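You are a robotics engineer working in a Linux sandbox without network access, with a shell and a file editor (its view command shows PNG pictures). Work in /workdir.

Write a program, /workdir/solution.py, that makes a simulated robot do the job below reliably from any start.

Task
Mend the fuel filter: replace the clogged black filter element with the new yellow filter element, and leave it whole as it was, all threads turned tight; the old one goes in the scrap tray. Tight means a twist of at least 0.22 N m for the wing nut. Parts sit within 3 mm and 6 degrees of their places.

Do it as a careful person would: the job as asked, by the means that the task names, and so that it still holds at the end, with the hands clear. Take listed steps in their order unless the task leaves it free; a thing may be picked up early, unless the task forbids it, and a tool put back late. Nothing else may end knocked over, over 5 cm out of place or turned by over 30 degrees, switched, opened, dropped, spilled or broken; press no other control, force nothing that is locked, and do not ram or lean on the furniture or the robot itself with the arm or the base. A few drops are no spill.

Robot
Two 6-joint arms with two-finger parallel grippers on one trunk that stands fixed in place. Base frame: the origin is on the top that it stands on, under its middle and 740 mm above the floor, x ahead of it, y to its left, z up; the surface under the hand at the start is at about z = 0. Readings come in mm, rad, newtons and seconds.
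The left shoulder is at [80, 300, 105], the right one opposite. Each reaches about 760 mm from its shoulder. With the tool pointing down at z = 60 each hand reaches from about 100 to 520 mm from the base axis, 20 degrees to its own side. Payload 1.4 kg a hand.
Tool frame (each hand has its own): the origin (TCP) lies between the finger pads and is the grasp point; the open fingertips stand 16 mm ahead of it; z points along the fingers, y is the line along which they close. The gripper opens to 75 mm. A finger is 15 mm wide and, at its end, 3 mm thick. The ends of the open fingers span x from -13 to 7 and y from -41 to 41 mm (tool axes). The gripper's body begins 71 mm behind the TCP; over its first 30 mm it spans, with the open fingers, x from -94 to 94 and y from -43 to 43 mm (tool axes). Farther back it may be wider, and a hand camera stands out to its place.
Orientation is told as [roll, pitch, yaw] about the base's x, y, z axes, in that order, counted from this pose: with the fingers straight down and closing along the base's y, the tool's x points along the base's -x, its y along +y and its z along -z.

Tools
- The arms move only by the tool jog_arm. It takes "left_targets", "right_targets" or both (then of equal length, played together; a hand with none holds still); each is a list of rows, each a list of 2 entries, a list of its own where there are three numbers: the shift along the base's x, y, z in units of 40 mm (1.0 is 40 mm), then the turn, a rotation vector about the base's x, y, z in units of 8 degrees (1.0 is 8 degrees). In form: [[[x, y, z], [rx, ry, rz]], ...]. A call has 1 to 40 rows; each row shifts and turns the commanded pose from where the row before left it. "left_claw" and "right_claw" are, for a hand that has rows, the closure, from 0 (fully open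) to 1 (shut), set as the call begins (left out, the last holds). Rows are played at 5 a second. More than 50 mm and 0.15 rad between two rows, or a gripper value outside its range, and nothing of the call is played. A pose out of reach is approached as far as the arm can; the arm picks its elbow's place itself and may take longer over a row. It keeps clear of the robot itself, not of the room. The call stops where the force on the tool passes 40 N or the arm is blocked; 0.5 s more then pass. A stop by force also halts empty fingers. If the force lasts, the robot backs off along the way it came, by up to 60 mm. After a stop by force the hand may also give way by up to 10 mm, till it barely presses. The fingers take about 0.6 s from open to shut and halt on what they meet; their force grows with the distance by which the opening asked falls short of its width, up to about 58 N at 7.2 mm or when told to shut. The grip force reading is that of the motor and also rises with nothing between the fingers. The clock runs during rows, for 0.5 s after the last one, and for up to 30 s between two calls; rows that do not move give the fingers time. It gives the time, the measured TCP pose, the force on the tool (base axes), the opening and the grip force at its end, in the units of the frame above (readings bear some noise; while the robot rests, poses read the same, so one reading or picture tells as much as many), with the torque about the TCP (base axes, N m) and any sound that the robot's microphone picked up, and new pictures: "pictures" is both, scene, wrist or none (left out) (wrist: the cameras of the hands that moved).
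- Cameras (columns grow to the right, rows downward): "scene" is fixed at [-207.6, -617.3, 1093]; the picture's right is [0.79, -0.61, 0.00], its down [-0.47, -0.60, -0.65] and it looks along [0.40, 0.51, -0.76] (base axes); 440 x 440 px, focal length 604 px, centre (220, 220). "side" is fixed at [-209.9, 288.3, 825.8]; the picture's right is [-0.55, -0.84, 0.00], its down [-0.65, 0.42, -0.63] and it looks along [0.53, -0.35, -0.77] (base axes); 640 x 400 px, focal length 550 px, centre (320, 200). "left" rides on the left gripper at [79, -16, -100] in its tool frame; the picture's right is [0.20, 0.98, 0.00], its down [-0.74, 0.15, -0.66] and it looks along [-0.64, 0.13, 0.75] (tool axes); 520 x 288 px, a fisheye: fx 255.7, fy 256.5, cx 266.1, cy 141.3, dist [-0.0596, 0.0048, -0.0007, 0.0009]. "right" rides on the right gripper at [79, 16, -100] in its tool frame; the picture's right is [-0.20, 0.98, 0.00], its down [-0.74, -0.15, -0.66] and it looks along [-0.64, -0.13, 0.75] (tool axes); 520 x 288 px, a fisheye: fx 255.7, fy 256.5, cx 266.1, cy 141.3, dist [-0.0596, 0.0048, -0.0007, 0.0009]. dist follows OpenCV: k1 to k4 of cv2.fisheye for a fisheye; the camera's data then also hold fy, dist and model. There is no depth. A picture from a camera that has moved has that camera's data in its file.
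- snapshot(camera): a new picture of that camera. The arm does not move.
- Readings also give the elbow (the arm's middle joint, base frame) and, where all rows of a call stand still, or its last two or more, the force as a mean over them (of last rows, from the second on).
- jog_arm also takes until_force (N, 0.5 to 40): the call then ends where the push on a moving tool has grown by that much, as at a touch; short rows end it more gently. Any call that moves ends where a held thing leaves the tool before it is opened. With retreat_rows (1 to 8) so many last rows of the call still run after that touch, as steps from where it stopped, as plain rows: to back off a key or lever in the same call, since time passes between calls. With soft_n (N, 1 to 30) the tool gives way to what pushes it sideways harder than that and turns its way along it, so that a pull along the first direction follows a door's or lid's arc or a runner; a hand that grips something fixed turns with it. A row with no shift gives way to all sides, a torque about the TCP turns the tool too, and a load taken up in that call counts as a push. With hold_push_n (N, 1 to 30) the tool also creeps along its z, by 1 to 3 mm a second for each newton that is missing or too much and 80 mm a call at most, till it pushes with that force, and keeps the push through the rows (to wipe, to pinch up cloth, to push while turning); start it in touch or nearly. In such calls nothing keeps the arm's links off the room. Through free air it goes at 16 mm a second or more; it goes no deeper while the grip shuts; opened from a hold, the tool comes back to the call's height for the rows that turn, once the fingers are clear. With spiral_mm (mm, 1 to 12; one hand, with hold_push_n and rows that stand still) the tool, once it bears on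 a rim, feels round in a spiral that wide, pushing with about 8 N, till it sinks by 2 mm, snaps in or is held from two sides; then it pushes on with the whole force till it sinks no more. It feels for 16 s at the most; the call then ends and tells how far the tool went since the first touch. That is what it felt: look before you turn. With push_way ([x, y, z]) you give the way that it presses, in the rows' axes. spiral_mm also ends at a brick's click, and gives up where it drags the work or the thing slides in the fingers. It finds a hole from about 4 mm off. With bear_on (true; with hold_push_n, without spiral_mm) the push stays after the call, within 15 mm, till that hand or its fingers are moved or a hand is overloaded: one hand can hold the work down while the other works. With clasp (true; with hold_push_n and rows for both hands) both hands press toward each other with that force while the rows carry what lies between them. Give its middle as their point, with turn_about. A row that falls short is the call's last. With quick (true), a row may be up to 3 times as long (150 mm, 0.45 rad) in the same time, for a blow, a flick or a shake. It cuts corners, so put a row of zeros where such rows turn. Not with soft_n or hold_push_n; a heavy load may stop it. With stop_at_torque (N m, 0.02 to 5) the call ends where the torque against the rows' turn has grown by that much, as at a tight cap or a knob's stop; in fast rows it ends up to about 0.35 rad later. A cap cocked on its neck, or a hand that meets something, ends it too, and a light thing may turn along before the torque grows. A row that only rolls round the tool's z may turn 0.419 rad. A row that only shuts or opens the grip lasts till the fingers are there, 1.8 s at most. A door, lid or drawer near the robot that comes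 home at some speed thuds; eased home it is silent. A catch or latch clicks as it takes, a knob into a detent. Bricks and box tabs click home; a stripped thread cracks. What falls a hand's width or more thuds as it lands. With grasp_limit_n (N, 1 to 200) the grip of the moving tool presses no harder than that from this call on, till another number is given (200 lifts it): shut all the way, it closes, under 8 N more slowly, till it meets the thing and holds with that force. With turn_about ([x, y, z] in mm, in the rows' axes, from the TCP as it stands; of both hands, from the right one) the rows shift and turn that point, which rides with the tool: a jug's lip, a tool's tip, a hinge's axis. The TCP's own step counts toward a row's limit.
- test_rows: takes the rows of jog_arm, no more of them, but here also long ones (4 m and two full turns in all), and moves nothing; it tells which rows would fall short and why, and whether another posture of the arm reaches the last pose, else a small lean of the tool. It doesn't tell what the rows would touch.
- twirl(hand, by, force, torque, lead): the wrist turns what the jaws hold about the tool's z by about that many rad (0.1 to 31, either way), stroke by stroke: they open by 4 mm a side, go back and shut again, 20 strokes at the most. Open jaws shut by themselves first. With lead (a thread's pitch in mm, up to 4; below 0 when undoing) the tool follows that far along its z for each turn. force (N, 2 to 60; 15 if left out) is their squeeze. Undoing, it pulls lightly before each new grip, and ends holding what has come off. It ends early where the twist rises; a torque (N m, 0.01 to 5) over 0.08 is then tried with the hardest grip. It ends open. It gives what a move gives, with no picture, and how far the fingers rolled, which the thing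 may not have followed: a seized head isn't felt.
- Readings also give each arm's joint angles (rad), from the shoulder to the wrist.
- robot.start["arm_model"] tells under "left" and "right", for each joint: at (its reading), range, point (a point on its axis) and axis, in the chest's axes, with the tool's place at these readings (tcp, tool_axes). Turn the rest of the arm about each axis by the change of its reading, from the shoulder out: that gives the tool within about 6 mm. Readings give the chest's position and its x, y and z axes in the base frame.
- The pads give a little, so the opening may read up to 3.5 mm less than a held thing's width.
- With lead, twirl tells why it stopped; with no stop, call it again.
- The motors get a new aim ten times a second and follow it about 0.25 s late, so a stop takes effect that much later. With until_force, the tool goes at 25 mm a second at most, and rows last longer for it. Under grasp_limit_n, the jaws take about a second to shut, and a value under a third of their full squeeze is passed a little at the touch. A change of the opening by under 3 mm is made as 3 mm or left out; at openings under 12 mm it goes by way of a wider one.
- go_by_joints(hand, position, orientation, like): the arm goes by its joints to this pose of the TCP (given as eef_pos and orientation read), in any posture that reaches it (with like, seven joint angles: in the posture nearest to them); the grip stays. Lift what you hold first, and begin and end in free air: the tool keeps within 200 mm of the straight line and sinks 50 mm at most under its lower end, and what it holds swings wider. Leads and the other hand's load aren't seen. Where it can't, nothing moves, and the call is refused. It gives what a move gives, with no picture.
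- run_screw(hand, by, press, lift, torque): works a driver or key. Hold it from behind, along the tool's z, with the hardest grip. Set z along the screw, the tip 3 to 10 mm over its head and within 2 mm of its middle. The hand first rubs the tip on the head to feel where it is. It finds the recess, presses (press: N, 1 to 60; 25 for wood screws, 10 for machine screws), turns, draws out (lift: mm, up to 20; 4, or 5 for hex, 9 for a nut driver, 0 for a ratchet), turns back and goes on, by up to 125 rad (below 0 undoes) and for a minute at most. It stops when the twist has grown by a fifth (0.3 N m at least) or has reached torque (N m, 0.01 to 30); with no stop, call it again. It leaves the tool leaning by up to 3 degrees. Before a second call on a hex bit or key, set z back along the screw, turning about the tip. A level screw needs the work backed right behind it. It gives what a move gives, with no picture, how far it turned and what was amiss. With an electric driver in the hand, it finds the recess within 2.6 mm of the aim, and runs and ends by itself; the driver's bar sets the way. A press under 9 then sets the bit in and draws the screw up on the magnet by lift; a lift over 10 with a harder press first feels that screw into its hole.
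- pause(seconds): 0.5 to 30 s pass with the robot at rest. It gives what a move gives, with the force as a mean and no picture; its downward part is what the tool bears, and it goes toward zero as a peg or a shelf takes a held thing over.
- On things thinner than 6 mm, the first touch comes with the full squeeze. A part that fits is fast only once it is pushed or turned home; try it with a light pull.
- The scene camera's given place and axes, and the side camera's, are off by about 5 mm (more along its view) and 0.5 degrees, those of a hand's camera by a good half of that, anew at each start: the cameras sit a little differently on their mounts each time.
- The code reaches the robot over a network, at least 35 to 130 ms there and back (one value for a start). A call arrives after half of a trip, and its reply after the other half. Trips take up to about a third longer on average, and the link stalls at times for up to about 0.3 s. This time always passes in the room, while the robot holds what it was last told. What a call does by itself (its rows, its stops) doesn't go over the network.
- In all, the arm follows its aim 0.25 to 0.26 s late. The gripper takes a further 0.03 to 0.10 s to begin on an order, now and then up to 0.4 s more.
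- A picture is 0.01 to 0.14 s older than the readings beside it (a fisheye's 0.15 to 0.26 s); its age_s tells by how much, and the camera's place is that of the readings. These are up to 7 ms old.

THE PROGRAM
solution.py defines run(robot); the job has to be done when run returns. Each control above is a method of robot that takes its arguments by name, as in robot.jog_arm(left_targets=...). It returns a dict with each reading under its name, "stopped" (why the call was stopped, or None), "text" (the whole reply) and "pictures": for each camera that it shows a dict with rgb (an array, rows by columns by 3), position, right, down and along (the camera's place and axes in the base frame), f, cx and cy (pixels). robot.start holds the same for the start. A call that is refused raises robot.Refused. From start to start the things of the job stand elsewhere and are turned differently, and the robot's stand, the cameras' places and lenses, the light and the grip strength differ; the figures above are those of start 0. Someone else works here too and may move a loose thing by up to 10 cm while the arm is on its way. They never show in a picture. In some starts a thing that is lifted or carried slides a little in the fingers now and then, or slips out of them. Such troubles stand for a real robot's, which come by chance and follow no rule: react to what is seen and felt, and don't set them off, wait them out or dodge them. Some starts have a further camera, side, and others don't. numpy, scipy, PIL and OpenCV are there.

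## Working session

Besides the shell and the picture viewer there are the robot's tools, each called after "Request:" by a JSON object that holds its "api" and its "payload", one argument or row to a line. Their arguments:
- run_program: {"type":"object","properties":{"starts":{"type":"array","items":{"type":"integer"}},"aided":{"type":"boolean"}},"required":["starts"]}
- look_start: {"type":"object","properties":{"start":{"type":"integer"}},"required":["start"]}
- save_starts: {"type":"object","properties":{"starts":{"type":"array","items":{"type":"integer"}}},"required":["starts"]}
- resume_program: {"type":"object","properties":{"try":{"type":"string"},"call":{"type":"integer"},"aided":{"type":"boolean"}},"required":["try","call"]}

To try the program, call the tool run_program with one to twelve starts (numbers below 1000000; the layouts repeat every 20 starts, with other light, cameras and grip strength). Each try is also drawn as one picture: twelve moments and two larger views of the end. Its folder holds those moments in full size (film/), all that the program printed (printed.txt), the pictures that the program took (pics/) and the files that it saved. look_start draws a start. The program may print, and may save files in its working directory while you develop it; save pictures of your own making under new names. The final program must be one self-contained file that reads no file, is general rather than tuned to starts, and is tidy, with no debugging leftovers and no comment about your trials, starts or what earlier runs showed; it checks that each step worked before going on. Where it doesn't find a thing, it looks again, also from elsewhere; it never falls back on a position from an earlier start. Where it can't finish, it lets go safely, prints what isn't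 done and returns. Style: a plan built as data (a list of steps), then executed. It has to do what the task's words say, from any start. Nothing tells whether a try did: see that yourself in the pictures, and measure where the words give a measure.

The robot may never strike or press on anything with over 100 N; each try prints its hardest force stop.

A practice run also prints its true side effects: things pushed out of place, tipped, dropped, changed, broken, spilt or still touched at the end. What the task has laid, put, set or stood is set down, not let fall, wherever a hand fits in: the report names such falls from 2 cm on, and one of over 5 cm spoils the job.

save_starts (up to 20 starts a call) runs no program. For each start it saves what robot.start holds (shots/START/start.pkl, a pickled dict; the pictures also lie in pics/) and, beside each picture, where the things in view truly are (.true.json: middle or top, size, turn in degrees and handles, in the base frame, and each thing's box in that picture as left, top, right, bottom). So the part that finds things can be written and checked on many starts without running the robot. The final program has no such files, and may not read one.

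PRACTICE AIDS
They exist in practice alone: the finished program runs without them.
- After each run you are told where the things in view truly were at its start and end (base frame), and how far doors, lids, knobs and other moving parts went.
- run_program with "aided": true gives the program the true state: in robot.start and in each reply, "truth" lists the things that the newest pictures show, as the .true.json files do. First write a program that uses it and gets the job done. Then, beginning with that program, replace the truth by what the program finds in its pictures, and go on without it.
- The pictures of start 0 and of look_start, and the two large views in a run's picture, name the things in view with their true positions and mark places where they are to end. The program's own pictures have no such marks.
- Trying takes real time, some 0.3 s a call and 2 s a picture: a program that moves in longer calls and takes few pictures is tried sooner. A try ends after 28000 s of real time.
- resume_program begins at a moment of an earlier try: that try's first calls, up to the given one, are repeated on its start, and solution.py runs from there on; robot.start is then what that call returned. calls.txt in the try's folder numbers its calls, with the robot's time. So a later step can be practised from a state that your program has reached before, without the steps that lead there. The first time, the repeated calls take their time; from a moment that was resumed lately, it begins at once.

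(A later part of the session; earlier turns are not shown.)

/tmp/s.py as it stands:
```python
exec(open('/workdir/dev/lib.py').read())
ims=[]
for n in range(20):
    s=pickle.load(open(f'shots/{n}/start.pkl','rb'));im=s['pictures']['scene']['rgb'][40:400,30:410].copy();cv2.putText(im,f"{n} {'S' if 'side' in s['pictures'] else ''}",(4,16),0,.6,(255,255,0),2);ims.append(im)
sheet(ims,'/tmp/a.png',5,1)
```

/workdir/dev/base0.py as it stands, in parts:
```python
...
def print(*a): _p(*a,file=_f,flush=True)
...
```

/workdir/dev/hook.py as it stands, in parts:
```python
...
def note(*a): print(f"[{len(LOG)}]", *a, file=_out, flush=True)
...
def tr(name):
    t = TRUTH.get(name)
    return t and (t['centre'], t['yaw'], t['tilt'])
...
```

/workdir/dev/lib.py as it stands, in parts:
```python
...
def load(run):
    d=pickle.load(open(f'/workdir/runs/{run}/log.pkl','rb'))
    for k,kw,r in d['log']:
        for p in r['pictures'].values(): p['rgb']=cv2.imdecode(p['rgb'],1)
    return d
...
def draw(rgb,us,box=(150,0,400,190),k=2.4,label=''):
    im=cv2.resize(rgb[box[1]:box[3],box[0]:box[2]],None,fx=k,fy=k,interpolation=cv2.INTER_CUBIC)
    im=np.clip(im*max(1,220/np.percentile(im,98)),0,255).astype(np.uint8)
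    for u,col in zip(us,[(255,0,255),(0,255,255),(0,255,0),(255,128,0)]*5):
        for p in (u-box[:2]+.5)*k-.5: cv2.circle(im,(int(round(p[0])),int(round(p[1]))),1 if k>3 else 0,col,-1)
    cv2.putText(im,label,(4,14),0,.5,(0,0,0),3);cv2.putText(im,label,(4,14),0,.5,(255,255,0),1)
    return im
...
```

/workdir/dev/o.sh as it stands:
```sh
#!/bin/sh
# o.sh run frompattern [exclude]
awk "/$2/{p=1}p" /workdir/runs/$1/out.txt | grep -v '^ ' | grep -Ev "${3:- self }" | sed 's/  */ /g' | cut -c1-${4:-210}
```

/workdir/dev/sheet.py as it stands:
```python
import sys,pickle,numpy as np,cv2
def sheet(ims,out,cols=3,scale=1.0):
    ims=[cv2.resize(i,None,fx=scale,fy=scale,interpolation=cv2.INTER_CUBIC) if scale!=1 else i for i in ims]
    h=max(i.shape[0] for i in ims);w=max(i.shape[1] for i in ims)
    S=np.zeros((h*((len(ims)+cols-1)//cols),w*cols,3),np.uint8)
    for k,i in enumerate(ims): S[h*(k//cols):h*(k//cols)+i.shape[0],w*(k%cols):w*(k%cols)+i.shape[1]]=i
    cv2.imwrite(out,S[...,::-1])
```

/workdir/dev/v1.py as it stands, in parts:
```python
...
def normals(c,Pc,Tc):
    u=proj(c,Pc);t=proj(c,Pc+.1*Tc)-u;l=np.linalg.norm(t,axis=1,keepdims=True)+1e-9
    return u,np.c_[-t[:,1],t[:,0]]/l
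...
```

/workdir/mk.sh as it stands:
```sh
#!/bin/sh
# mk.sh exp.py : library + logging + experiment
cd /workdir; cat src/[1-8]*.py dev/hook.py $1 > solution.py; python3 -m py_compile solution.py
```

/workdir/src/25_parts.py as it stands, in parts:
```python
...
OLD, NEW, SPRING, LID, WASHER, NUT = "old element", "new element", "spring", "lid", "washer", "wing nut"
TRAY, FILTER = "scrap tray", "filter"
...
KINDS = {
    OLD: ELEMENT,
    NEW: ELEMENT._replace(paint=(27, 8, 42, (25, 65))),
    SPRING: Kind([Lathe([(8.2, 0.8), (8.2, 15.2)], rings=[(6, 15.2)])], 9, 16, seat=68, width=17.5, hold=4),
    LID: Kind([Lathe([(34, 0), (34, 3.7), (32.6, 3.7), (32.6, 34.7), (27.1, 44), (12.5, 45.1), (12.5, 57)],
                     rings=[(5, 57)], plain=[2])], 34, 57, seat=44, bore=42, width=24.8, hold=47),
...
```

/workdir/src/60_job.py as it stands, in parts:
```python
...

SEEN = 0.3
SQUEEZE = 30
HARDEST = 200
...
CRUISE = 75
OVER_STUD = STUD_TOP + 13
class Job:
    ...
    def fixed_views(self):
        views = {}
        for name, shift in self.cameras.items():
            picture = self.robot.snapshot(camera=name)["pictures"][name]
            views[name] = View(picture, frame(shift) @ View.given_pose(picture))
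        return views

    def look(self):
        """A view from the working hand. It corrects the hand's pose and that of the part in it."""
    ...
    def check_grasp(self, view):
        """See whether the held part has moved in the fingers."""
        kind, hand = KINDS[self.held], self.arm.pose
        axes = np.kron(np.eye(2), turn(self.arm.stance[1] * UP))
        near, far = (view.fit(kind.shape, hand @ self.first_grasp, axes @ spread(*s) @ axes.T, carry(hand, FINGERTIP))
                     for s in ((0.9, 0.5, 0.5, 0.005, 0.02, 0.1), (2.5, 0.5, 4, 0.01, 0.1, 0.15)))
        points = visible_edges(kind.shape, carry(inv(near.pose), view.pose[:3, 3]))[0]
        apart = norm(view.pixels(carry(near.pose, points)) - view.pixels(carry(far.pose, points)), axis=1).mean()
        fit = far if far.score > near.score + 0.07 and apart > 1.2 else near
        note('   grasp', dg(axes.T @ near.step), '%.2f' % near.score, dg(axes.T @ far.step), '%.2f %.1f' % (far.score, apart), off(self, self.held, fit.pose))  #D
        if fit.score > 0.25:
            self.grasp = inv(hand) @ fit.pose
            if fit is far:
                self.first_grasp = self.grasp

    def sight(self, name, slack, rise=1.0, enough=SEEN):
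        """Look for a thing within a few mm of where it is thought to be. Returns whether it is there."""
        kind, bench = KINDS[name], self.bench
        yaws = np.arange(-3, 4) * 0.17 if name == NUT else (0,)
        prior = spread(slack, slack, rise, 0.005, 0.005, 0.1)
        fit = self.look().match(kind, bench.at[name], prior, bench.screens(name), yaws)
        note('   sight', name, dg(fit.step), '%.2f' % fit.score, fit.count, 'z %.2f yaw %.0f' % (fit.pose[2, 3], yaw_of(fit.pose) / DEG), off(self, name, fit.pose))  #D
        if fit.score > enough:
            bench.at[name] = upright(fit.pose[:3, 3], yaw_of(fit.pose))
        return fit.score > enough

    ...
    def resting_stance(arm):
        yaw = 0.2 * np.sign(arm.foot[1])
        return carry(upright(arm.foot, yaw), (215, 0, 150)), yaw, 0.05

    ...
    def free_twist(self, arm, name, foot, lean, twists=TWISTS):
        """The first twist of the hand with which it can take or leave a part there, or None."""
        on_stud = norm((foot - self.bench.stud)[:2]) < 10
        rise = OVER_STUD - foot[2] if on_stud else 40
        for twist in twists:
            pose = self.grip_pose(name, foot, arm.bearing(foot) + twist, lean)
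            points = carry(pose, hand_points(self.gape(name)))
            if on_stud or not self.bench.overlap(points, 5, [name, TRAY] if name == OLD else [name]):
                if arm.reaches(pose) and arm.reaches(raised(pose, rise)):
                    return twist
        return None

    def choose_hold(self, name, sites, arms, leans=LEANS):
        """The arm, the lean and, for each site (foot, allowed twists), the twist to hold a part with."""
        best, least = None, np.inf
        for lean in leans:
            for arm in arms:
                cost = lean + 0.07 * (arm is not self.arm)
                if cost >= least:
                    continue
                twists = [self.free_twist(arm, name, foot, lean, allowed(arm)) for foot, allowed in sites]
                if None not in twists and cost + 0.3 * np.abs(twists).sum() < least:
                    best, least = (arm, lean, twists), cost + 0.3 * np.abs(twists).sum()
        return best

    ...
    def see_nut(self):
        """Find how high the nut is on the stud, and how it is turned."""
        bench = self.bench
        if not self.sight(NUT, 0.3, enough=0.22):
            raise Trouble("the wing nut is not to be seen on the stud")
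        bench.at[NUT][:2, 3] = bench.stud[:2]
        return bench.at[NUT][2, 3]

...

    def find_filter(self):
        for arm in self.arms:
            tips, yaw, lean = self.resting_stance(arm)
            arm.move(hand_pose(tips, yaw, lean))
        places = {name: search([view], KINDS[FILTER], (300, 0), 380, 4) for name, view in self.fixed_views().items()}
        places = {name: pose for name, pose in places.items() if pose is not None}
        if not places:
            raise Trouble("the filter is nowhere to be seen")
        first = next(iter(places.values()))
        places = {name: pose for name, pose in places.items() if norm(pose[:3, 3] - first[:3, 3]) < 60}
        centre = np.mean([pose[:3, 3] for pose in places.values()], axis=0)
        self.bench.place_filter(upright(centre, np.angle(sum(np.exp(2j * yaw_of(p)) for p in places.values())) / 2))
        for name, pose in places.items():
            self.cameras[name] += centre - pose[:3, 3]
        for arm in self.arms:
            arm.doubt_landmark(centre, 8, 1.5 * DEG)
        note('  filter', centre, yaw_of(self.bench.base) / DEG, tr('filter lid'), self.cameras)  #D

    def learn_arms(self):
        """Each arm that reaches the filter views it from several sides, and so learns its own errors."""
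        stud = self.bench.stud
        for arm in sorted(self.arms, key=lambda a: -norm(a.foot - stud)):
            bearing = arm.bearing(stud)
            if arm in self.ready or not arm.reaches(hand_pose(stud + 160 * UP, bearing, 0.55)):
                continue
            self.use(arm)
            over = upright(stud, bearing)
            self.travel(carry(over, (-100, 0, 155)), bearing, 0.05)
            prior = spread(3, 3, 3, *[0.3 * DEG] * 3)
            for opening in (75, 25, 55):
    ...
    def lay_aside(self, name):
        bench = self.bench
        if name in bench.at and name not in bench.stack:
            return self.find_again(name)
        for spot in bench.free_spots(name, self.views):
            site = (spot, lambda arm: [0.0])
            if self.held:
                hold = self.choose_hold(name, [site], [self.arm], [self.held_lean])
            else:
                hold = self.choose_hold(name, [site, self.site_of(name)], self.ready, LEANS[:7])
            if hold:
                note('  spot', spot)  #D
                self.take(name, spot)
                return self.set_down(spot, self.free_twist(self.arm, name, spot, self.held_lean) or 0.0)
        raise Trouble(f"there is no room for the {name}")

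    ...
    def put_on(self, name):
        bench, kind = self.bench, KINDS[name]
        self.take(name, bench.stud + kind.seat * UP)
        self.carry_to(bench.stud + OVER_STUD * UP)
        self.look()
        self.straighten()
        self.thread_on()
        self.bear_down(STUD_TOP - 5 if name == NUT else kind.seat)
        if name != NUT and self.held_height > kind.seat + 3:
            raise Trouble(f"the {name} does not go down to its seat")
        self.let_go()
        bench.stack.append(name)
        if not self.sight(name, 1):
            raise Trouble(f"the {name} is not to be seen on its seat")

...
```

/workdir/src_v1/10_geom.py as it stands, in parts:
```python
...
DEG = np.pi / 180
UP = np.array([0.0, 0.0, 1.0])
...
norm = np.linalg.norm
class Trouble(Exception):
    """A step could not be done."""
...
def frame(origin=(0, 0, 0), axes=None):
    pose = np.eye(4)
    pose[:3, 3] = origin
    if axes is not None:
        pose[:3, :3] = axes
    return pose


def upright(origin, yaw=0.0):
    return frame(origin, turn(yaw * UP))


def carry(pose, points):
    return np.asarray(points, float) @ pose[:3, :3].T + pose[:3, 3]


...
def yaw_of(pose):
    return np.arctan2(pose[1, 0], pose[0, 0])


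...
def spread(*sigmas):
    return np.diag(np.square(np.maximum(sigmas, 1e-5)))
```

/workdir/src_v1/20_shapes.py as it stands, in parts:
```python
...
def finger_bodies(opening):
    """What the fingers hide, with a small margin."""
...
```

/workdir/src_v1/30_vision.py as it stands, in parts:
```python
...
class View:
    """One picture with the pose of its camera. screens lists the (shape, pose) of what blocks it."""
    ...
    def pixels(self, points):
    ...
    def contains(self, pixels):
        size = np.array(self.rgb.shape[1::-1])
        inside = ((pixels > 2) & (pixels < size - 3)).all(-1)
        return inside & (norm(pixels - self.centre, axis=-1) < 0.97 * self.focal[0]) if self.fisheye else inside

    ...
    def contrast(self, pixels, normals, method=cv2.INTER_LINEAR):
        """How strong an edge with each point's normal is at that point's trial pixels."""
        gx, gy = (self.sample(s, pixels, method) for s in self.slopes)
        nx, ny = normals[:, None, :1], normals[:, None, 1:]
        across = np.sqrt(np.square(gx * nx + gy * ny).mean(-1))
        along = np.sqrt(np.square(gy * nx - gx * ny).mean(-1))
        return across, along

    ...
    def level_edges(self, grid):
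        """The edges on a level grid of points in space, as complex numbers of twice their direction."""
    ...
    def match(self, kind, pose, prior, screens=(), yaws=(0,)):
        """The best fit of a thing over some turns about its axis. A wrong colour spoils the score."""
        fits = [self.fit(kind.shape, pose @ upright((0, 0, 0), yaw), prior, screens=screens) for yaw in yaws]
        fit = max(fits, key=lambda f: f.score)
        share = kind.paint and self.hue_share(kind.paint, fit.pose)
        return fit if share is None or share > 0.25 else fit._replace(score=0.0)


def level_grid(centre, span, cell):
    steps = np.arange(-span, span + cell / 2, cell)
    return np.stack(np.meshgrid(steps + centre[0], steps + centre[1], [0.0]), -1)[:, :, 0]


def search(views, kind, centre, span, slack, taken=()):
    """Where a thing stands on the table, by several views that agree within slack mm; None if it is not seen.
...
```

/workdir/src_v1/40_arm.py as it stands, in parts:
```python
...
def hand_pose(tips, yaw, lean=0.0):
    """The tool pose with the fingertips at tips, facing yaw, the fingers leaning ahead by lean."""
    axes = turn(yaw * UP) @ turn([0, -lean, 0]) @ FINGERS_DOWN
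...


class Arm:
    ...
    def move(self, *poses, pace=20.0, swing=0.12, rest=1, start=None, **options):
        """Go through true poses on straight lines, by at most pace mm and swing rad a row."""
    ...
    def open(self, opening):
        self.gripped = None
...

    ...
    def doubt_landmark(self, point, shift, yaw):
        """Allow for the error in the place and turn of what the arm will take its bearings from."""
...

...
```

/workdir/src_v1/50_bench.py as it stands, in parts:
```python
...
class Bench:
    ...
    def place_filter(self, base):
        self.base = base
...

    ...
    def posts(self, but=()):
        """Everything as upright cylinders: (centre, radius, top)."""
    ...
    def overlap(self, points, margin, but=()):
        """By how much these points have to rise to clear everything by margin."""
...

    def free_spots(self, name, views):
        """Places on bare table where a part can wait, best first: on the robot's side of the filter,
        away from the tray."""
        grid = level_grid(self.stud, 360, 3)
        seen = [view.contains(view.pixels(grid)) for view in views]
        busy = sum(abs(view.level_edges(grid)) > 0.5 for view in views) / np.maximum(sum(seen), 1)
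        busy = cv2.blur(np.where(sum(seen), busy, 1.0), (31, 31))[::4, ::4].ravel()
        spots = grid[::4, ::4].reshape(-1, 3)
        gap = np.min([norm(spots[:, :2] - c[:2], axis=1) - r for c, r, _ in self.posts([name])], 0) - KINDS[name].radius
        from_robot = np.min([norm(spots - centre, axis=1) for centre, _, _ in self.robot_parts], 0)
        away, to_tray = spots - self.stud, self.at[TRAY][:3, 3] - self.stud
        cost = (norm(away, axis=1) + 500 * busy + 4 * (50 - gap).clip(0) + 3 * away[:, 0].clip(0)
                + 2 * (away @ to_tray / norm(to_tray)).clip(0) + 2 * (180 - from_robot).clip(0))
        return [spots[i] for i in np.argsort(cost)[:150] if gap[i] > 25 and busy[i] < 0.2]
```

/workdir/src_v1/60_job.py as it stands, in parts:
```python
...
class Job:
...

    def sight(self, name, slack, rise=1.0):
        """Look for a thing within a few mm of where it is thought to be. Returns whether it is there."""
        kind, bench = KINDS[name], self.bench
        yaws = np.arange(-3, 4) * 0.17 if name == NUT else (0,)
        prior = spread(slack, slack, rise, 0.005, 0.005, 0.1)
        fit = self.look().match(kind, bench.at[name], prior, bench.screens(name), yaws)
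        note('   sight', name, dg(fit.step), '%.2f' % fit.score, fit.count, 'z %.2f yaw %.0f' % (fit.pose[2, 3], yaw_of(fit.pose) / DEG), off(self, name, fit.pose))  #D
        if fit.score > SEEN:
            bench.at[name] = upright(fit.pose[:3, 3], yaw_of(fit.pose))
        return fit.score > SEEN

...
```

```bash
cd /workdir && grep -B6 -A6 "TROUBLE the fingers" runs/015_start16/out.txt | grep -v self | sed 's/  */ /g' | cut -c1-170; for s in 3 8 14; do echo == $s; grep -E "stroke|twist" runs/015_start$s/out.txt | tail -7| sed 's/  */ /g' | cut -c1-90; grep -c stroke runs/015_start$s/out.txt; tail -1 runs/015_start$s/out.txt; done; cat runs/015_start5/out.txt | head -8
```

```text
[47] cand [ 70.39 -227.49] 0.00 [0. 0. 0. 0. 0. 0. 0. 0. 0. 0. 0. 0. 0.44 0.28]
[47] locate new element err [1. 0.7 0. ] tilt 0/0
[47] STEP unscrew the wing nut
[49] sight wing nut [ 0.26 0.13 -0.29 0.05 0.03 0.53] 0.52 126 z 108.91 yaw 88 err [ 0.3 0.1 -0.6] tilt 0/0
[54] grip wing nut 20.8 58.2
[55] TROUBLE the fingers missed the wing nut
[57] sight wing nut [0.38 0.11 0.19 0.03 0.1 9.55] 0.53 139 z 109.10 yaw 88 err [ 0.4 0.1 -0.4] tilt 0/0
[62] grip wing nut 16.6 57.9
[63] stroke 123 of 123 [0.1, 0.15, -0.07] [ 0.89 0.39 0.37 -0.08 0.86 -0.2 ] 16.6
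[65] sight wing nut [ 0.16 -0.03 0.64 0.01 0.05 -1.27] 0.43 139 z 110.17 yaw -151 err [ 0.2 -0. 0.7] tilt 0/0
== 3
[437] stroke -181 of -182 [-0.11, -0.14, 0.02] [ 0.09 -0.45 -0.42 -0.42 0.62 0.72] 17.0
[444] stroke -182 of -182 [-0.19, -0.09, 0.07] [-0.15 -0.56 -0.36 -0.33 0.69 0.37] 17.0
[453] stroke -181 of -182 [-0.01, -0.16, 0.01] [ 0.63 0.05 0.69 -0.6 0.84 0.89] 16.6
[462] stroke -113 of -184 [0.15, -0.3, -0.04] [0. 0. 0. 0. 0. 0.] 15.7
[464] twist [0.07, -0.14, 0.17] 107.7 15.7
[465] twist [-0.05, -0.2, 0.33] 107.2 15.7
[466] twist [-0.2, -0.29, 0.45] 105.6 15.7
26
[469] cpu 55.471860389
== 8
[452] stroke -184 of -185 [0.0, -0.04, 0.01] [-0.54 -0.66 0.73 -0.89 0.19 0.38] 17.0
[461] stroke -182 of -182 [0.36, 0.18, 0.02] [-0.65 -1.22 -0.28 -0.47 0.32 0.24] 16.7
[470] stroke -111 of -184 [-0.08, -0.06, -0.02] [0. 0. 0. 0. 0. 0.] 16.0
[472] twist [0.04, -0.06, 0.21] 112.3 16.0
[473] twist [0.03, -0.09, 0.41] 111.4 16.0
[474] twist [-0.04, -0.3, 0.39] 110.1 16.0
[475] twist [0.02, -0.22, 0.48] 108.1 16.0
26
[478] cpu 51.017196925
== 14
[548] stroke -181 of -182 [-0.07, 0.16, 0.07] [ 0.42 0.15 0.1 -0.52 -0.19 0.78] 17.1
[557] stroke -183 of -183 [0.25, -0.08, 0.04] [ 1.05 -0.04 -0.74 -0.6 -0.28 0.38] 16.8
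[566] stroke -180 of -181 [0.08, 0.05, 0.05] [ 0.36 0.76 0.97 -0.39 0.38 0.89] 16.8
[575] stroke -112 of -183 [0.08, 0.2, -0.04] [0. 0. 0. 0. 0. 0.] 15.7
[577] twist [0.1, 0.15, 0.27] -151.3 15.7
[578] twist [0.12, 0.06, 0.36] -152.0 15.7
[579] twist [0.02, 0.04, 0.48] -153.6 15.7
26
[582] cpu 69.731381679
[0] STEP find the filter
[4] TROUBLE the filter is nowhere to be seen
[8] TROUBLE the filter is nowhere to be seen
[12] TROUBLE the filter is nowhere to be seen
[12] cpu 61.336184130999996
```

```bash
cd /workdir && dev/o.sh 015_start14 "put the new" " self | down | first | miss " 150 | sed -n '1,200p' | grep -E "STEP|TROUBLE|enter|spiral|>>" | head -40; for s in 3 6 8 10 14 15 16; do grep " grasp " runs/015_start$s/out.txt | sed 's/.*err//; s/  */ /g; s/ tilt//' | tr '\n' ';' | cut -c1-1100; echo; done; python3 - <<'E'
exec(open('/workdir/dev/lib.py').read())
d=load('015_start5')
ims=[list(d['log'][c][2]['pictures'].values())[0]['rgb'] for c in (2,3)]
sheet([cv2.resize(i,None,fx=1.3,fy=1.3) for i in ims],'/tmp/a.png',2)
E
```

```text
[231] STEP put the new element on the stud
[249] enter -6.32 [0.3, 0.9, -0.9] [-0.25 0.34 -0.3 ]
[256] STEP put the spring on the stud
[388] enter -4.28 [-0.8, -0.8, 0.1] [-0.09 -0.5 1.72]
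[396] STEP put the lid on the stud
[414] enter -5.54 [-0.1, -0.7, -0.7] [ 0.46 -0.71 0.43]
[421] STEP put the washer on the stud
[441] enter -6.13 [0.0, -0.3, 0.2] [ 0.37 0.31 -0.12]
[447] STEP put the wing nut on the stud
[467] enter -5.38 [2.3, 2.6, 0.8] [ 0.53 -0.63 0.64]
[473] STEP turn the wing nut tight
[575] >> ['stopped in row 8 (right hand): the torque grew by the amount asked; the commanded pose is now the measured one']
[581] STEP take the hands away
 [-1.3 -1.1 0.8] 0/0; [-1.1 2.8 1.2] 0/0; [ 0.2 1. -0.5] 1/1; [-0.9 1.5 -0.3] 1/1; [-0.6 -0.2 -0.7] 0/0; [-1.4 3.2 1.4] 0/1; [-1.4 -0.2 -0.2] 0/0; [-1.4 -2.7 1.5] 1/1; [-0.8 -0.8 -0.9] 1/0; [-1.2 -1.6 -0.4] 1/0; [-0.4 -1.6 -0.2] 0/1; [-0.7 1.1 -1.2] 1/0; [-1.1 -1.2 0.3] 1/1; [ 0.3 -0.3 -0.7] 0/1; [ 0.1 -3.8 -0.3] 1/1; [ 1.3 -0.1 -1.4] 1/2; [-0.1 -1.2 -1. ] 0/2; [-2. 1.5 -0.5] 0/1; [-0.1 -1.3 -0.2] 0/0; [-0.3 -1.1 -0.5] 0/0; [ 0.5 -0.1 -0.8] 1/1; [-1. -1. -0.9] 1/0; [-0.4 -0. 0.8] 2/0; [ 0.1 -1.4 0.7] 0/1; [-0.5 -0.5 1. ] 0/1; [-0.3 -0.7 0.8] 0/1; [-1.2 -0.3 1.1] 0/1; [-1.3 -0.5 0.7] 0/1; [-1.1 -0.1 0.5] 0/1; [-0.1 -0.7 0.2] 0/0; [-1.7 -0.5 -0.4] 1/1; [-0.4 0.2 -0.4] 1/1; [-0.5 0.1 0.1] 1/1; [-0.7 -0.4 0.3] 1/1;

 [0. 0.8 0.2] 0/0; [-1.5 3.4 2.5] 1/1; [-0.4 -0.6 -0.9] 0/0; [-3.5 -2.2 2.4] 1/1; [ 0.3 -0.1 -0.8] 0/0; [0.9 4.5 1.6] 1/1; [-0. -0.5 -0.7] 1/0; [0.5 2.5 2. ] 1/1; [-0. 0.1 -0.2] 1/0; [ 1. -0.6 -0.9] 1/0; [ 1. -0.7 -0.9] 1/0;

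 [-0. -0.8 0.6] 1/1; [-3.4 1.7 3.4] 0/1; [ 1. 0.6 -0.6] 0/1; [-0.2 1.5 2.4] 0/0; [-0.2 -0.8 -0.2] 0/0; [4.1 3.5 2.2] 0/0; [-0.3 -0.1 -0.2] 1/0; [-1.3 0.7 -0.4] 2/1; [ 0.4 -1.1 -0.1] 4/4; [-0.1 -1.3 -2. ] 1/0; [-1.7 -1.5 -2.2] 1/0; [2.3 1.5 0.8] 1/0; [-0.1 -1.2 -0.1] 0/1; [ 0.7 -0.7 -0.2] 0/1; [0.5 0.1 0.2] 0/1; [ 0.4 -0.2 -0.4] 0/1; [0.5 0.9 0.2] 0/0; [ 0.9 -0.3 -0.8] 1/0; [ 0.5 -1.6 -0.7] 0/1; [ 0.1 -1.6 -0.2] 0/1; [3.2 1.7 1. ] 0/0; [-0.7 -1.7 -0.6] 0/0; [-0.3 -0.3 -0.8] 1/1; [-0.3 -1.1 -1.1] 0/1; [ 1.2 -1. 0.9] 0/0; [ 1.4 0.5 -0.5] 1/1; [ 0.7 -0.4 -0. ] 0/0; [ 0.7 -0.8 -0.9] 0/0; [ 0.9 0.1 -1. ] 0/0; [-0.3 -0.1 0.9] 0/0; [0.9 1.1 0.5] 0/0; [-0.7 0.2 -0.1] 0/0;

 [ 0. -0.9 0.5] 1/0; [-0.9 1.4 2. ] 0/0; [ 0.4 -0.6 -0.4] 0/0; [-0.2 0.5 -0.3] 0/0; [ 0.2 -0.2 -0.6] 0/0; [ 0.3 0.1 -0.5] 0/0; [ 0.3 0.1 -0.6] 0/0;

 [-1.7 1.2 -1.6] 5/0; [-4.8 0.2 -3.1] 0/4; [-1.3 -0.2 -0.8] 1/1; [-3.7 0.7 -0.6] 1/0; [-1. -0.4 -0.7] 0/0; [-4.9 -0.7 3.4] 1/1; [ 0. -0.1 -0.6] 1/0; [-1.5 -0.5 -0.2] 1/0; [-1. 0.5 0.2] 2/1; [ 1.5 -1.4 0.6] 1/1; [ 1.2 -1.2 0.1] 1/1; [-2.1 1.2 -0.3] 2/0; [ 0.4 -0.8 0.6] 1/2; [-0.7 -0.6 -0.1] 1/2; [-0.8 0.2 0.9] 1/2; [-0. 0.1 -0.3] 1/0; [ 2.3 2.5 -2.8] 3/1; [ 1.2 1.3 -2.5] 1/4; [ 1.5 1.8 -2.6] 1/4; [ 1.8 1.7 -2.6] 1/4; [-4. -0.3 -0. ] 0/0; [-0.3 -0.2 -0.1] 1/0; [-0.1 0.1 -0.6] 1/0; [0.4 0.2 0. ] 1/0; [-2.2 0.8 -0.5] 0/0; [ 0.4 -0.3 0. ] 1/1; [-0.4 0.3 -0.5] 1/1; [ 0.5 -0.3 -0.1] 1/1; [-0.3 0.3 -0.1] 1/0; [-1.7 0.5 0.8] 0/0; [ 0.9 -0.3 0.5] 0/0; [0.1 0.4 0. ] 0/0; [-0.3 0.3 0.5] 0/0; [-0.5 -0.3 0. ] 1/0;

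 [ 0.2 0.4 -0. ] 1/0; [-2.9 0.2 -0.4] 2/1; [ 0.3 0.1 -0.4] 0/0; [-2. 1.1 1.3] 0/0; [0.9 0.2 0.5] 0/0; [3.1 2.2 2.6] 0/1; [ 0.4 -0.3 -0.2] 1/0; [-0.4 2.7 2.6] 5/1; [ 0.7 0.6 -0.5] 1/0; [ 1.1 -1.3 0.8] 1/1; [ 1.2 -0.8 -0. ] 0/1; [-2.1 1.4 0.7] 0/1; [ 1.7 -0.2 -0.6] 0/1; [ 0.5 0.5 -0.6] 0/1; [ 0.6 -0.1 -0.7] 1/1; [-2.6 2. 2.5] 0/1; [ 0.3 -0.4 -1.6] 10/1; [ 1.6 -2. -0.5] 1/9; [ 1.3 -2.7 -0.6] 1/9; [ 0.7 -2.7 -0.3] 1/9; [ 0.7 -2.7 -0.3] 1/9; [ 1.9 -2.9 -0.4] 0/8; [ 2. -1.7 -0.5] 1/8; [ 1.3 -2.7 -0.8] 1/8; [ 1.2 -2.5 -1.2] 0/8; [ 1.6 -2.5 -1.3] 1/8; [ 1.5 -2.6 -1. ] 1/9; [ 1.4 -2.5 -0.9] 6/9; [ 2.3 -2.4 -0.7] 1/15; [ 2.8 -2.9 -0.4] 1/14; [ 2.6 -2.5 -1.1] 1/14;

 [0.5 0.4 0. ] 1/1; [1.9 4.1 2.3] 0/1; [ 1.3 0.9 -0.4] 0/0; [ 1.1 1.1 -0.2] 1/1; [ 1.5 0.3 -0.9] 0/1; [ 1.4 0.4 -1. ] 0/1; [ 1.3 0.4 -1. ] 0/1;
```

View /tmp/a.png

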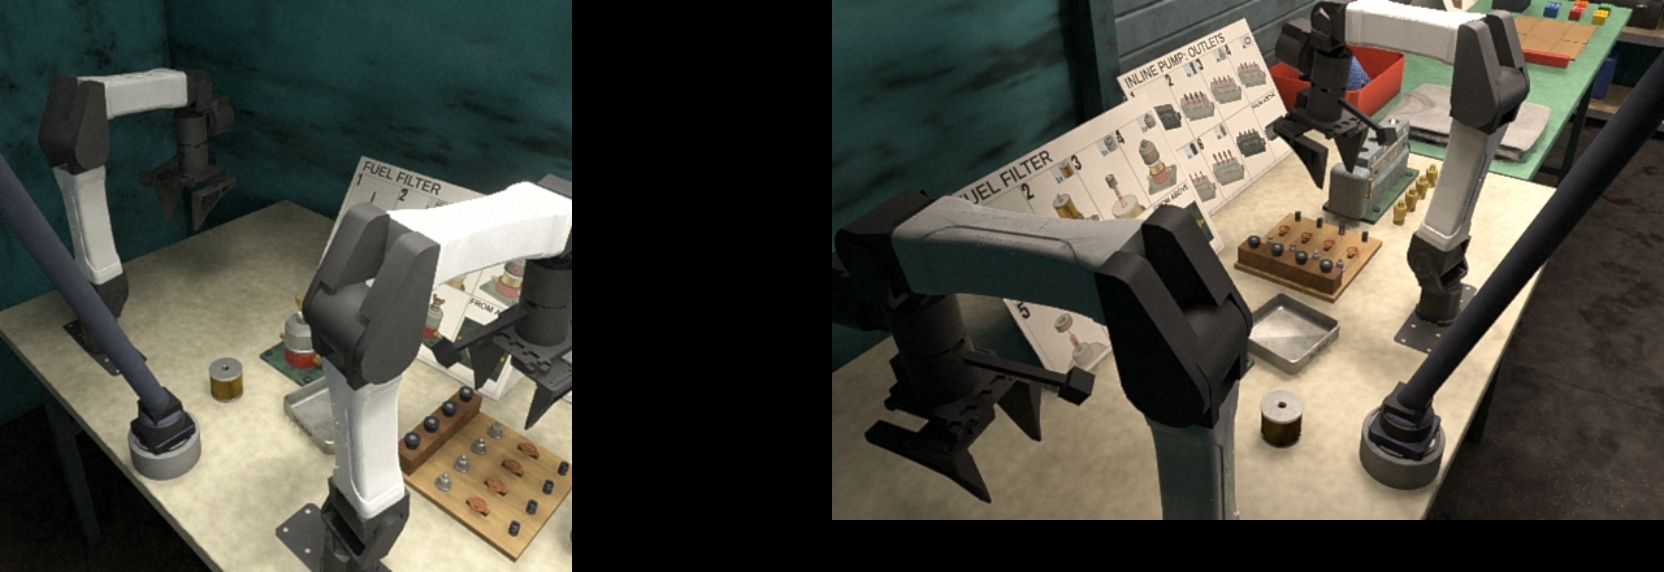

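```bash
cd /workdir && dev/o.sh 015_start14 "lay the spring" " self | down | first | miss |cand" 150 | grep -E "spring" | head -30; python3 dev/t9.py 012_start1 012_start11 015_start3 015_start6 015_start8 015_start10 015_start14 015_start15 015_start16 >/dev/null; python3 - <<'E'
exec(open('/workdir/dev/lib.py').read())
S=pickle.load(open('dev/samples.pkl','rb'))[SPRING];print(len(S))
ims=[]
L=[s for s in S if s['held']][::3][:12]+[s for s in S if not s['held']][::3][:6]
for s in L:
    v=View(s['pic'],s['cam']);m=v.pixels(carry(s['pose'],8*UP)).astype(int)
    ims.append(draw((255*(s['pic']['rgb']/255.)**.7).astype(np.uint8),[],box=(m[0]-26,m[1]-28,m[0]+26,m[1]+28),k=5,label=s['run'][4:]+' %d'%s['call']))
sheet(ims,'/tmp/a.png',6)
E
```

```text
[196] STEP lay the spring aside
[202] grip spring 16.5 27.2
[213] sight spring [ 0.6 -0.03 -0.13 -0.06 0.04 0. ] 0.46 87 z 0.20 yaw -65 err [-1.2 -0.7 0.2] tilt 0/0
[256] STEP put the spring on the stud
[258] sight spring [-0.24 1.81 0.11 -0.01 0.02 -0. ] 0.30 87 z 0.31 yaw -65 err [-1.4 1.1 0.3] tilt 0/0
[264] locate spring False
[292] locate spring err [-0.7 -0.6 0. ] tilt 0/0
[295] sight spring [-0.77 1.94 -0.14 0.02 0.02 -0. ] 0.29 87 z -0.14 yaw 0 err [-1.5 1.3 -0.1] tilt 0/0
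[301] locate spring False
[329] locate spring err [-1.4 -1.8 0. ] tilt 0/0
[332] sight spring [2.92 2.07 0. 0.01 0.01 0. ] 0.28 87 z 0.00 yaw 0 err [1.6 0.3 0. ] tilt 0/0
[338] locate spring False
[366] locate spring err [-1.4 -1.6 0. ] tilt 0/0
[369] sight spring [ 0.49 3.14 0.27 -0.03 0.03 0. ] 0.30 87 z 0.27 yaw 0 err [-0.9 1.5 0.3] tilt 0/0
[373] sight spring [-0.04 -1.13 -0.17 -0.01 0. -0. ] 0.51 87 z 0.10 yaw 0 err [-0.9 0.4 0.1] tilt 0/0
[374] grip spring 16.5 26.4
[396] sight spring [ 0.99 1.92 1.61 -0.05 0.03 -0. ] 0.33 56 z 66.38 yaw -26 err [-0.9 -0.3 -1.6] tilt 0/0
112
```

View /tmp/a.png

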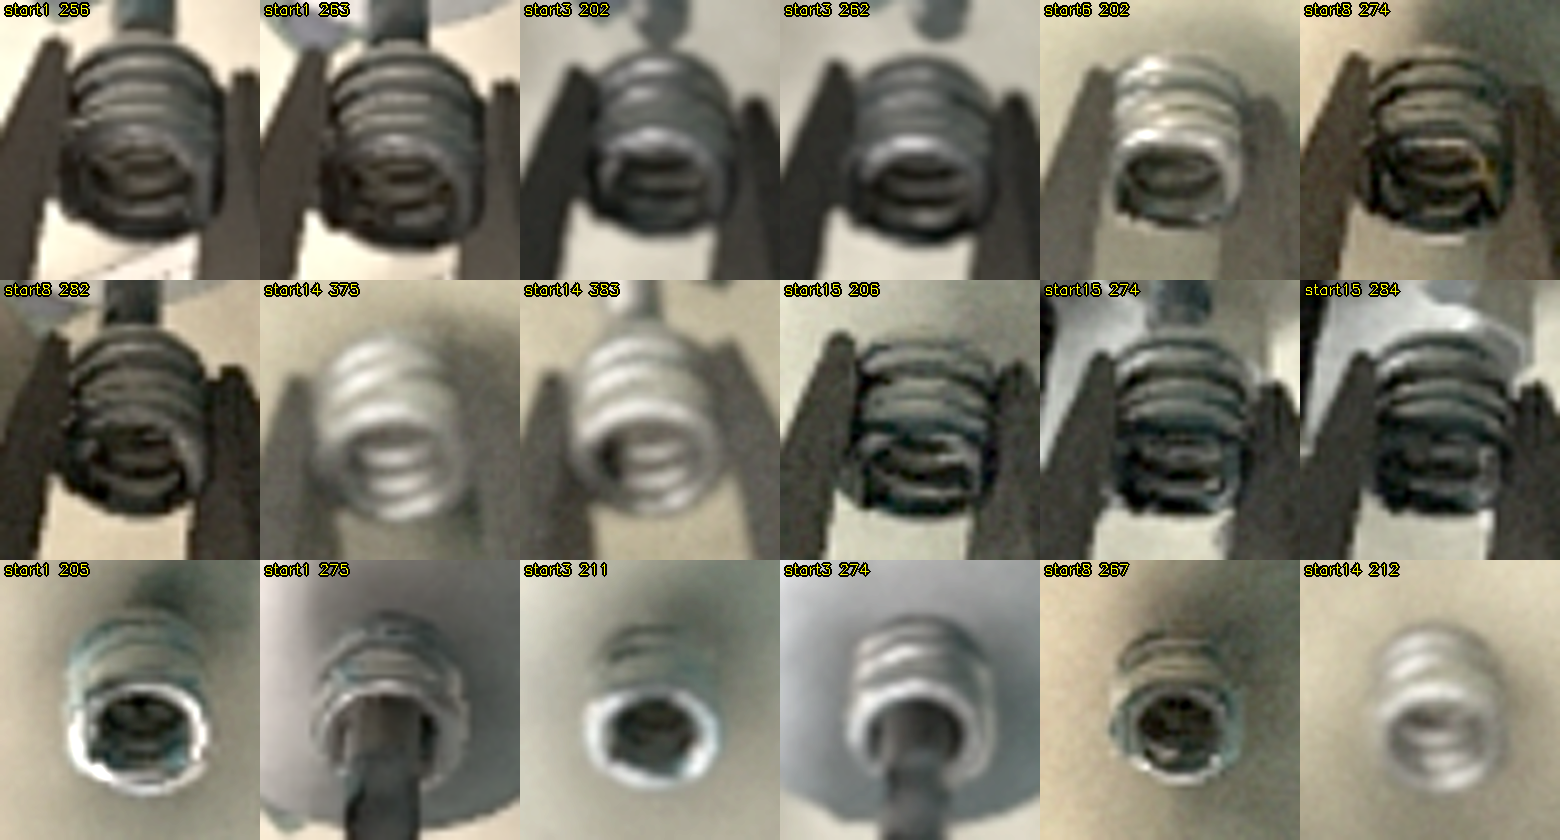

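```bash
cd /workdir && cat > dev/t13.py <<'E'
exec(open('/workdir/dev/lib.py').read())
SS=pickle.load(open('dev/samples.pkl','rb'))
import collections
def ne(self, pixels, normals, reach):
    offsets = np.arange(-reach - 0.5, reach + 0.51, 0.5)
    g, along = self.contrast(pixels[:, None] + normals[:, None] * offsets[:, None], normals, cv2.INTER_CUBIC)
    peak = (g[:, 1:-1] >= g[:, :-2]) & (g[:, 1:-1] > g[:, 2:]) & (g > 1.3 * along)[:, 1:-1]
    best = (np.sqrt(g[:, 1:-1]) * peak * np.exp(-0.72 * (offsets[1:-1] / reach) ** 2)).argmax(1)
    rows = np.arange(len(pixels))
    a, b, c = (g[rows, best + k] for k in range(3))
    found = peak[rows, best]
    fine = found * 0.25 * (a - c) / np.minimum(a - 2 * b + c, -1e-6)
    return offsets[best + 1] + fine, found * b * b / (b * b + self.knee**2)
View.nearest_edges=ne
for n in (SPRING,WASHER):
  R=collections.defaultdict(list)
  for s in SS[n]:
    if s['held'] or s['pose'][2,3]>20: continue
    v=View(s['pic'],s['cam'],[(finger_bodies(s['w']),s['hand'])])
    noise=np.percentile(np.sqrt((v.slopes[0]**2+v.slopes[1]**2).mean(-1))[:,100:-100],35)
    row=[noise]
    for knee in (3,3*noise):
        v.knee=knee
        row.append(v.match(KINDS[n],s['pose'],spread(5,5,1,.005,.005,.1)).score)
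        ax=-s['hand'][:3,0]*[1,1,0]
        row.append(v.match(KINDS[n],frame(-ax*45)@s['pose'],spread(5,5,1,.005,.005,.1)).score)
    R[s['run']].append(row)
  for r,a in R.items(): a=np.array(a);print(n,r,len(a),a[:,0].mean().round(2),'min',a.min(0)[[1,3]],'null max',a.max(0)[[2,4]])
E
python3 dev/t13.py; grep -h " down " runs/015*/out.txt | awk '{printf "%.1f ", $3-$4}'
```

```text
spring 012_start1 3 0.76 min [0.36 0.38] null max [0.08 0.12]
spring 012_start11 2 0.97 min [0.49 0.49] null max [0.17 0.17]
spring 015_start3 3 0.83 min [0.38 0.39] null max [0.13 0.14]
spring 015_start6 1 0.89 min [0.51 0.52] null max [0.06 0.07]
spring 015_start8 3 1.21 min [0.4  0.37] null max [0.11 0.09]
spring 015_start14 49 1.15 min [0.26 0.25] null max [0.34 0.34]
spring 015_start15 3 1.19 min [0.41 0.39] null max [0.09 0.07]
washer 012_start1 3 0.68 min [0.43 0.46] null max [0.05 0.09]
washer 012_start11 1 0.83 min [0.59 0.6 ] null max [0.05 0.07]
washer 015_start3 3 1.4 min [0.48 0.45] null max [0.14 0.09]
washer 015_start6 1 0.9 min [0.6  0.61] null max [0.13 0.13]
washer 015_start8 3 1.33 min [0.42 0.36] null max [0.13 0.09]
washer 015_start10 1 1.06 min [0.46 0.46] null max [0.1  0.09]
washer 015_start14 3 1.23 min [0.53 0.52] null max [0.1  0.06]
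washer 015_start15 1 0.76 min [0.58 0.6 ] null max [0.04 0.06]
washer 015_start16 1 0.76 min [0.56 0.57] null max [0.14 0.16]
0.1 0.0 2.0 1.9 0.1 2.3 1.0 0.0 0.2 -0.0 0.1 0.7 0.1 14.6 1.7 0.5 1.4 0.0 0.1 0.1 1.2 0.1 0.1 0.2 0.1 1.4 0.1 2.5 -0.0 0.0 0.0 0.1 0.0 0.1 0.0 0.1 1.2 0.7 0.1 0.1 2.2 1.0 -0.0 -0.0 0.5 0.2 1.5 0.5 2.0 0.1 -0.0 0.1 0.0 0.2 0.3 0.2 0.1 0.1 0.1 0.2 1.8 0.0 1.1 2.3 0.2 2.0 0.4 2.0 0.1 0.7 0.1 0.1 0.0 
```

```bash
cd /workdir && grep " down " runs/015*/out.txt | awk '$3-$4>10'; grep -h " grasp " runs/015*/out.txt | sed 's/\[/ /g; s/\]/ /g' | awk '$16>$9+0.07 && $17>1.2' | sed 's/  */ /g' | cut -c1-150; grep -h " grasp " runs/015*/out.txt | sed 's/\[/ /g; s/\]/ /g' | awk '{print $9}' | sort -n | head -5 | tr '\n' ' '; grep -h " grasp " runs/012_start11/out.txt | sed 's/\[/ /g; s/\]/ /g' | awk '$16>$9+0.07 && $17>1.2' | sed 's/  */ /g' | cut -c1-150
```

```text
runs/015_start14/out.txt:[390]    down 81.44 66.87 [0.54, 1.38, 1.49] [-0.17 -1.81  1.84]
 152 grasp -0.18 -0.04 -0.26 -0.03 0.37 -0.48 0.37 1.42 -0.26 -2.47 -0.12 -4.74 0.04 0.48 1.7 err -1.7 1.2 -1.6 tilt 5/0
 378 grasp 0.71 0.26 0.02 0. -0.52 -0.72 0.33 2.55 0.38 -2.17 -0. 3.7 -2.43 0.41 1.3 err 2.3 2.5 -2.8 tilt 3/1
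 207 grasp 0.08 0.26 -0.05 -0.04 0.42 0.15 0.32 -1.76 0.39 3.29 -0.05 -3.36 0.36 0.42 1.7 err -0.4 2.7 2.6 tilt 5/1
 271 grasp -0.45 -0.62 -0.23 0.02 0.09 0.73 0.31 1.82 -0.2 -3.89 0.13 10.3 -4.46 0.47 1.9 err 0.3 -0.4 -1.6 tilt 10/1
0.29 0.30 0.31 0.32 0.32  256 grasp -0.58 0.03 -0.39 0.14 -0.27 0.6 0.22 -0.34 0.1 -8.05 0.27 -0.98 1.15 0.66 9.8 err -1.1 -1. 0.8 tilt 1/1
```

```bash
cd /workdir && cat > dev/ed.py <<'E'
def sub(f,a,b):
    s=open(f).read(); assert s.count(a)==1,(f,s.count(a),a); open(f,'w').write(s.replace(a,b))
def meth(f,name,new):
    """replace a method (up to the next def/comment of the same depth)"""
    import re
    s=open(f).read(); i=s.index('    def '+name+'(')
    m=re.search(r'\n(    def |    @|    # ----|\n[^ \n])',s[i+10:]); j=i+10+m.start() if m else len(s)
    open(f,'w').write(s[:i]+new.strip('\n')+'\n'+s[j:])
G,SH,P,V,A,B,J,PL=['src/%s.py'%n for n in('10_geom','20_shapes','25_parts','30_vision','40_arm','50_bench','60_job','70_plan')]
E
python3 - <<'E'
exec(open('dev/ed.py').read())
sub(J,'''(2.5, 0.5, 4, 0.01, 0.1, 0.15)))''','''(1.2, 0.5, 4, 0.005, kind.height / 700, 0.1)))''')
sub(J,'far.score > near.score + 0.07 and apart > 1.2','far.score > near.score + 0.08 and apart > 2.2')
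sub(J,'''    def sight(self, name, slack, rise=1.0, enough=SEEN):''','''    def sight(self, name, slack, rise=1.0):''')
sub(J,'''        if fit.score > enough:
            bench.at[name] = upright(fit.pose[:3, 3], yaw_of(fit.pose))
        return fit.score > enough''','''        seen = fit.score > (GLIMPSED if norm(fit.step[:2]) < 4 and kind.radius < 25 else SEEN)
        if seen:
            bench.at[name] = upright(fit.pose[:3, 3], yaw_of(fit.pose))
        return seen''')
sub(J,', enough=0.22','')
sub(J,'SEEN = 0.3\n','SEEN = 0.32\nGLIMPSED = 0.21\n')
sub(J,'rise = OVER_STUD - foot[2] if on_stud else 40','rise = (OVER_STUD if on_stud else CRUISE + 5) - foot[2]')
sub(J,'self.bench.overlap(points, 5, ','self.bench.overlap(points, 7, ')
sub(J,'''                cost = lean + 0.07 * (arm is not self.arm)
''','''                stretch = max(norm((foot - arm.foot)[:2]) for foot, _ in sites)
                cost = lean + 0.07 * (arm is not self.arm) + 0.003 * max(stretch - 430, 0)
''')
meth(B,'free_spots','''
    def free_spots(self, name, views):
        """Places on bare table where a part can wait, best first: near the filter, on the robot's side of it,
        away from the tray."""
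        grid = level_grid(self.stud, 330, 3)
        busy = [np.where(view.contains(view.pixels(grid)), abs(view.level_edges(grid)) > 0.5, 1.0) for view in views]
        busy = np.min([cv2.blur(share, (25, 25)) for share in busy], 0)[::5, ::5].ravel()
        spots = grid[::5, ::5].reshape(-1, 3)
        gap = np.min([norm(spots[:, :2] - c[:2], axis=1) - r for c, r, _ in self.posts([name])], 0) - KINDS[name].radius
        from_robot = np.min([norm(spots - centre, axis=1) for centre, _, _ in self.robot_parts], 0)
        away, to_tray = spots - self.stud, self.at[TRAY][:3, 3] - self.stud
        cost = (norm(away, axis=1) + 500 * busy + 3 * (40 - gap).clip(0) + 2 * away[:, 0].clip(0)
                + 2 * (away @ to_tray / norm(to_tray)).clip(0) + 2 * (170 - from_robot).clip(0))
        fit = (gap > 18) & (busy < 0.15) & (from_robot > 115) & (spots[:, 0] > 70) & (away[:, 0] < 110)
        return [spots[i] for i in np.argsort(cost) if fit[i]]
''')
meth(J,'find_filter','''
    def find_filter(self):
        """Find the filter with the fixed cameras. Where the arms hide it, they move and their cameras look too."""
        views = {name: View(self.robot.start["pictures"][name]) for name in self.cameras}
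        places = {}
        for swing in (0.2, 0.7, -0.3, None):
            for name, view in views.items():
                pose = search([view], KINDS[FILTER], (300, 0), 380, 4)
                if pose is not None and (name in self.cameras or not places):
                    places[name] = pose
            if places or swing is None:
                break
            for arm in self.arms:
                side = np.sign(arm.foot[1])
                arm.move(hand_pose(carry(upright(arm.foot, side * swing), (240, 0, 155)), -1.3 * side))
            views = {**self.fixed_views(), **{arm.side: arm.look() for arm in self.arms}}
        if not places:
            raise Trouble("the filter is nowhere to be seen")
        first = next(iter(places.values()))
        places = {name: pose for name, pose in places.items() if norm(pose[:3, 3] - first[:3, 3]) < 60}
        centre = np.mean([pose[:3, 3] for pose in places.values()], axis=0)
        self.bench.place_filter(upright(centre, np.angle(sum(np.exp(2j * yaw_of(p)) for p in places.values())) / 2))
        for name in self.cameras.keys() & places.keys():
            self.cameras[name] = centre - places[name][:3, 3]
        for arm in self.arms:
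            arm.doubt_landmark(centre, 16 / len(places), 1.5 * DEG)
            arm.move(hand_pose(*self.resting_stance(arm)))
        note('  filter', centre, yaw_of(self.bench.base) / DEG, tr('filter lid'), self.cameras)  #D
''')
sub(J,'''        if name != NUT and self.held_height > kind.seat + 3:
''','''        if self.held_height > kind.seat + (12 if name == NUT else 8):
''')
E
./mk.sh
```

```text
(no output)
```

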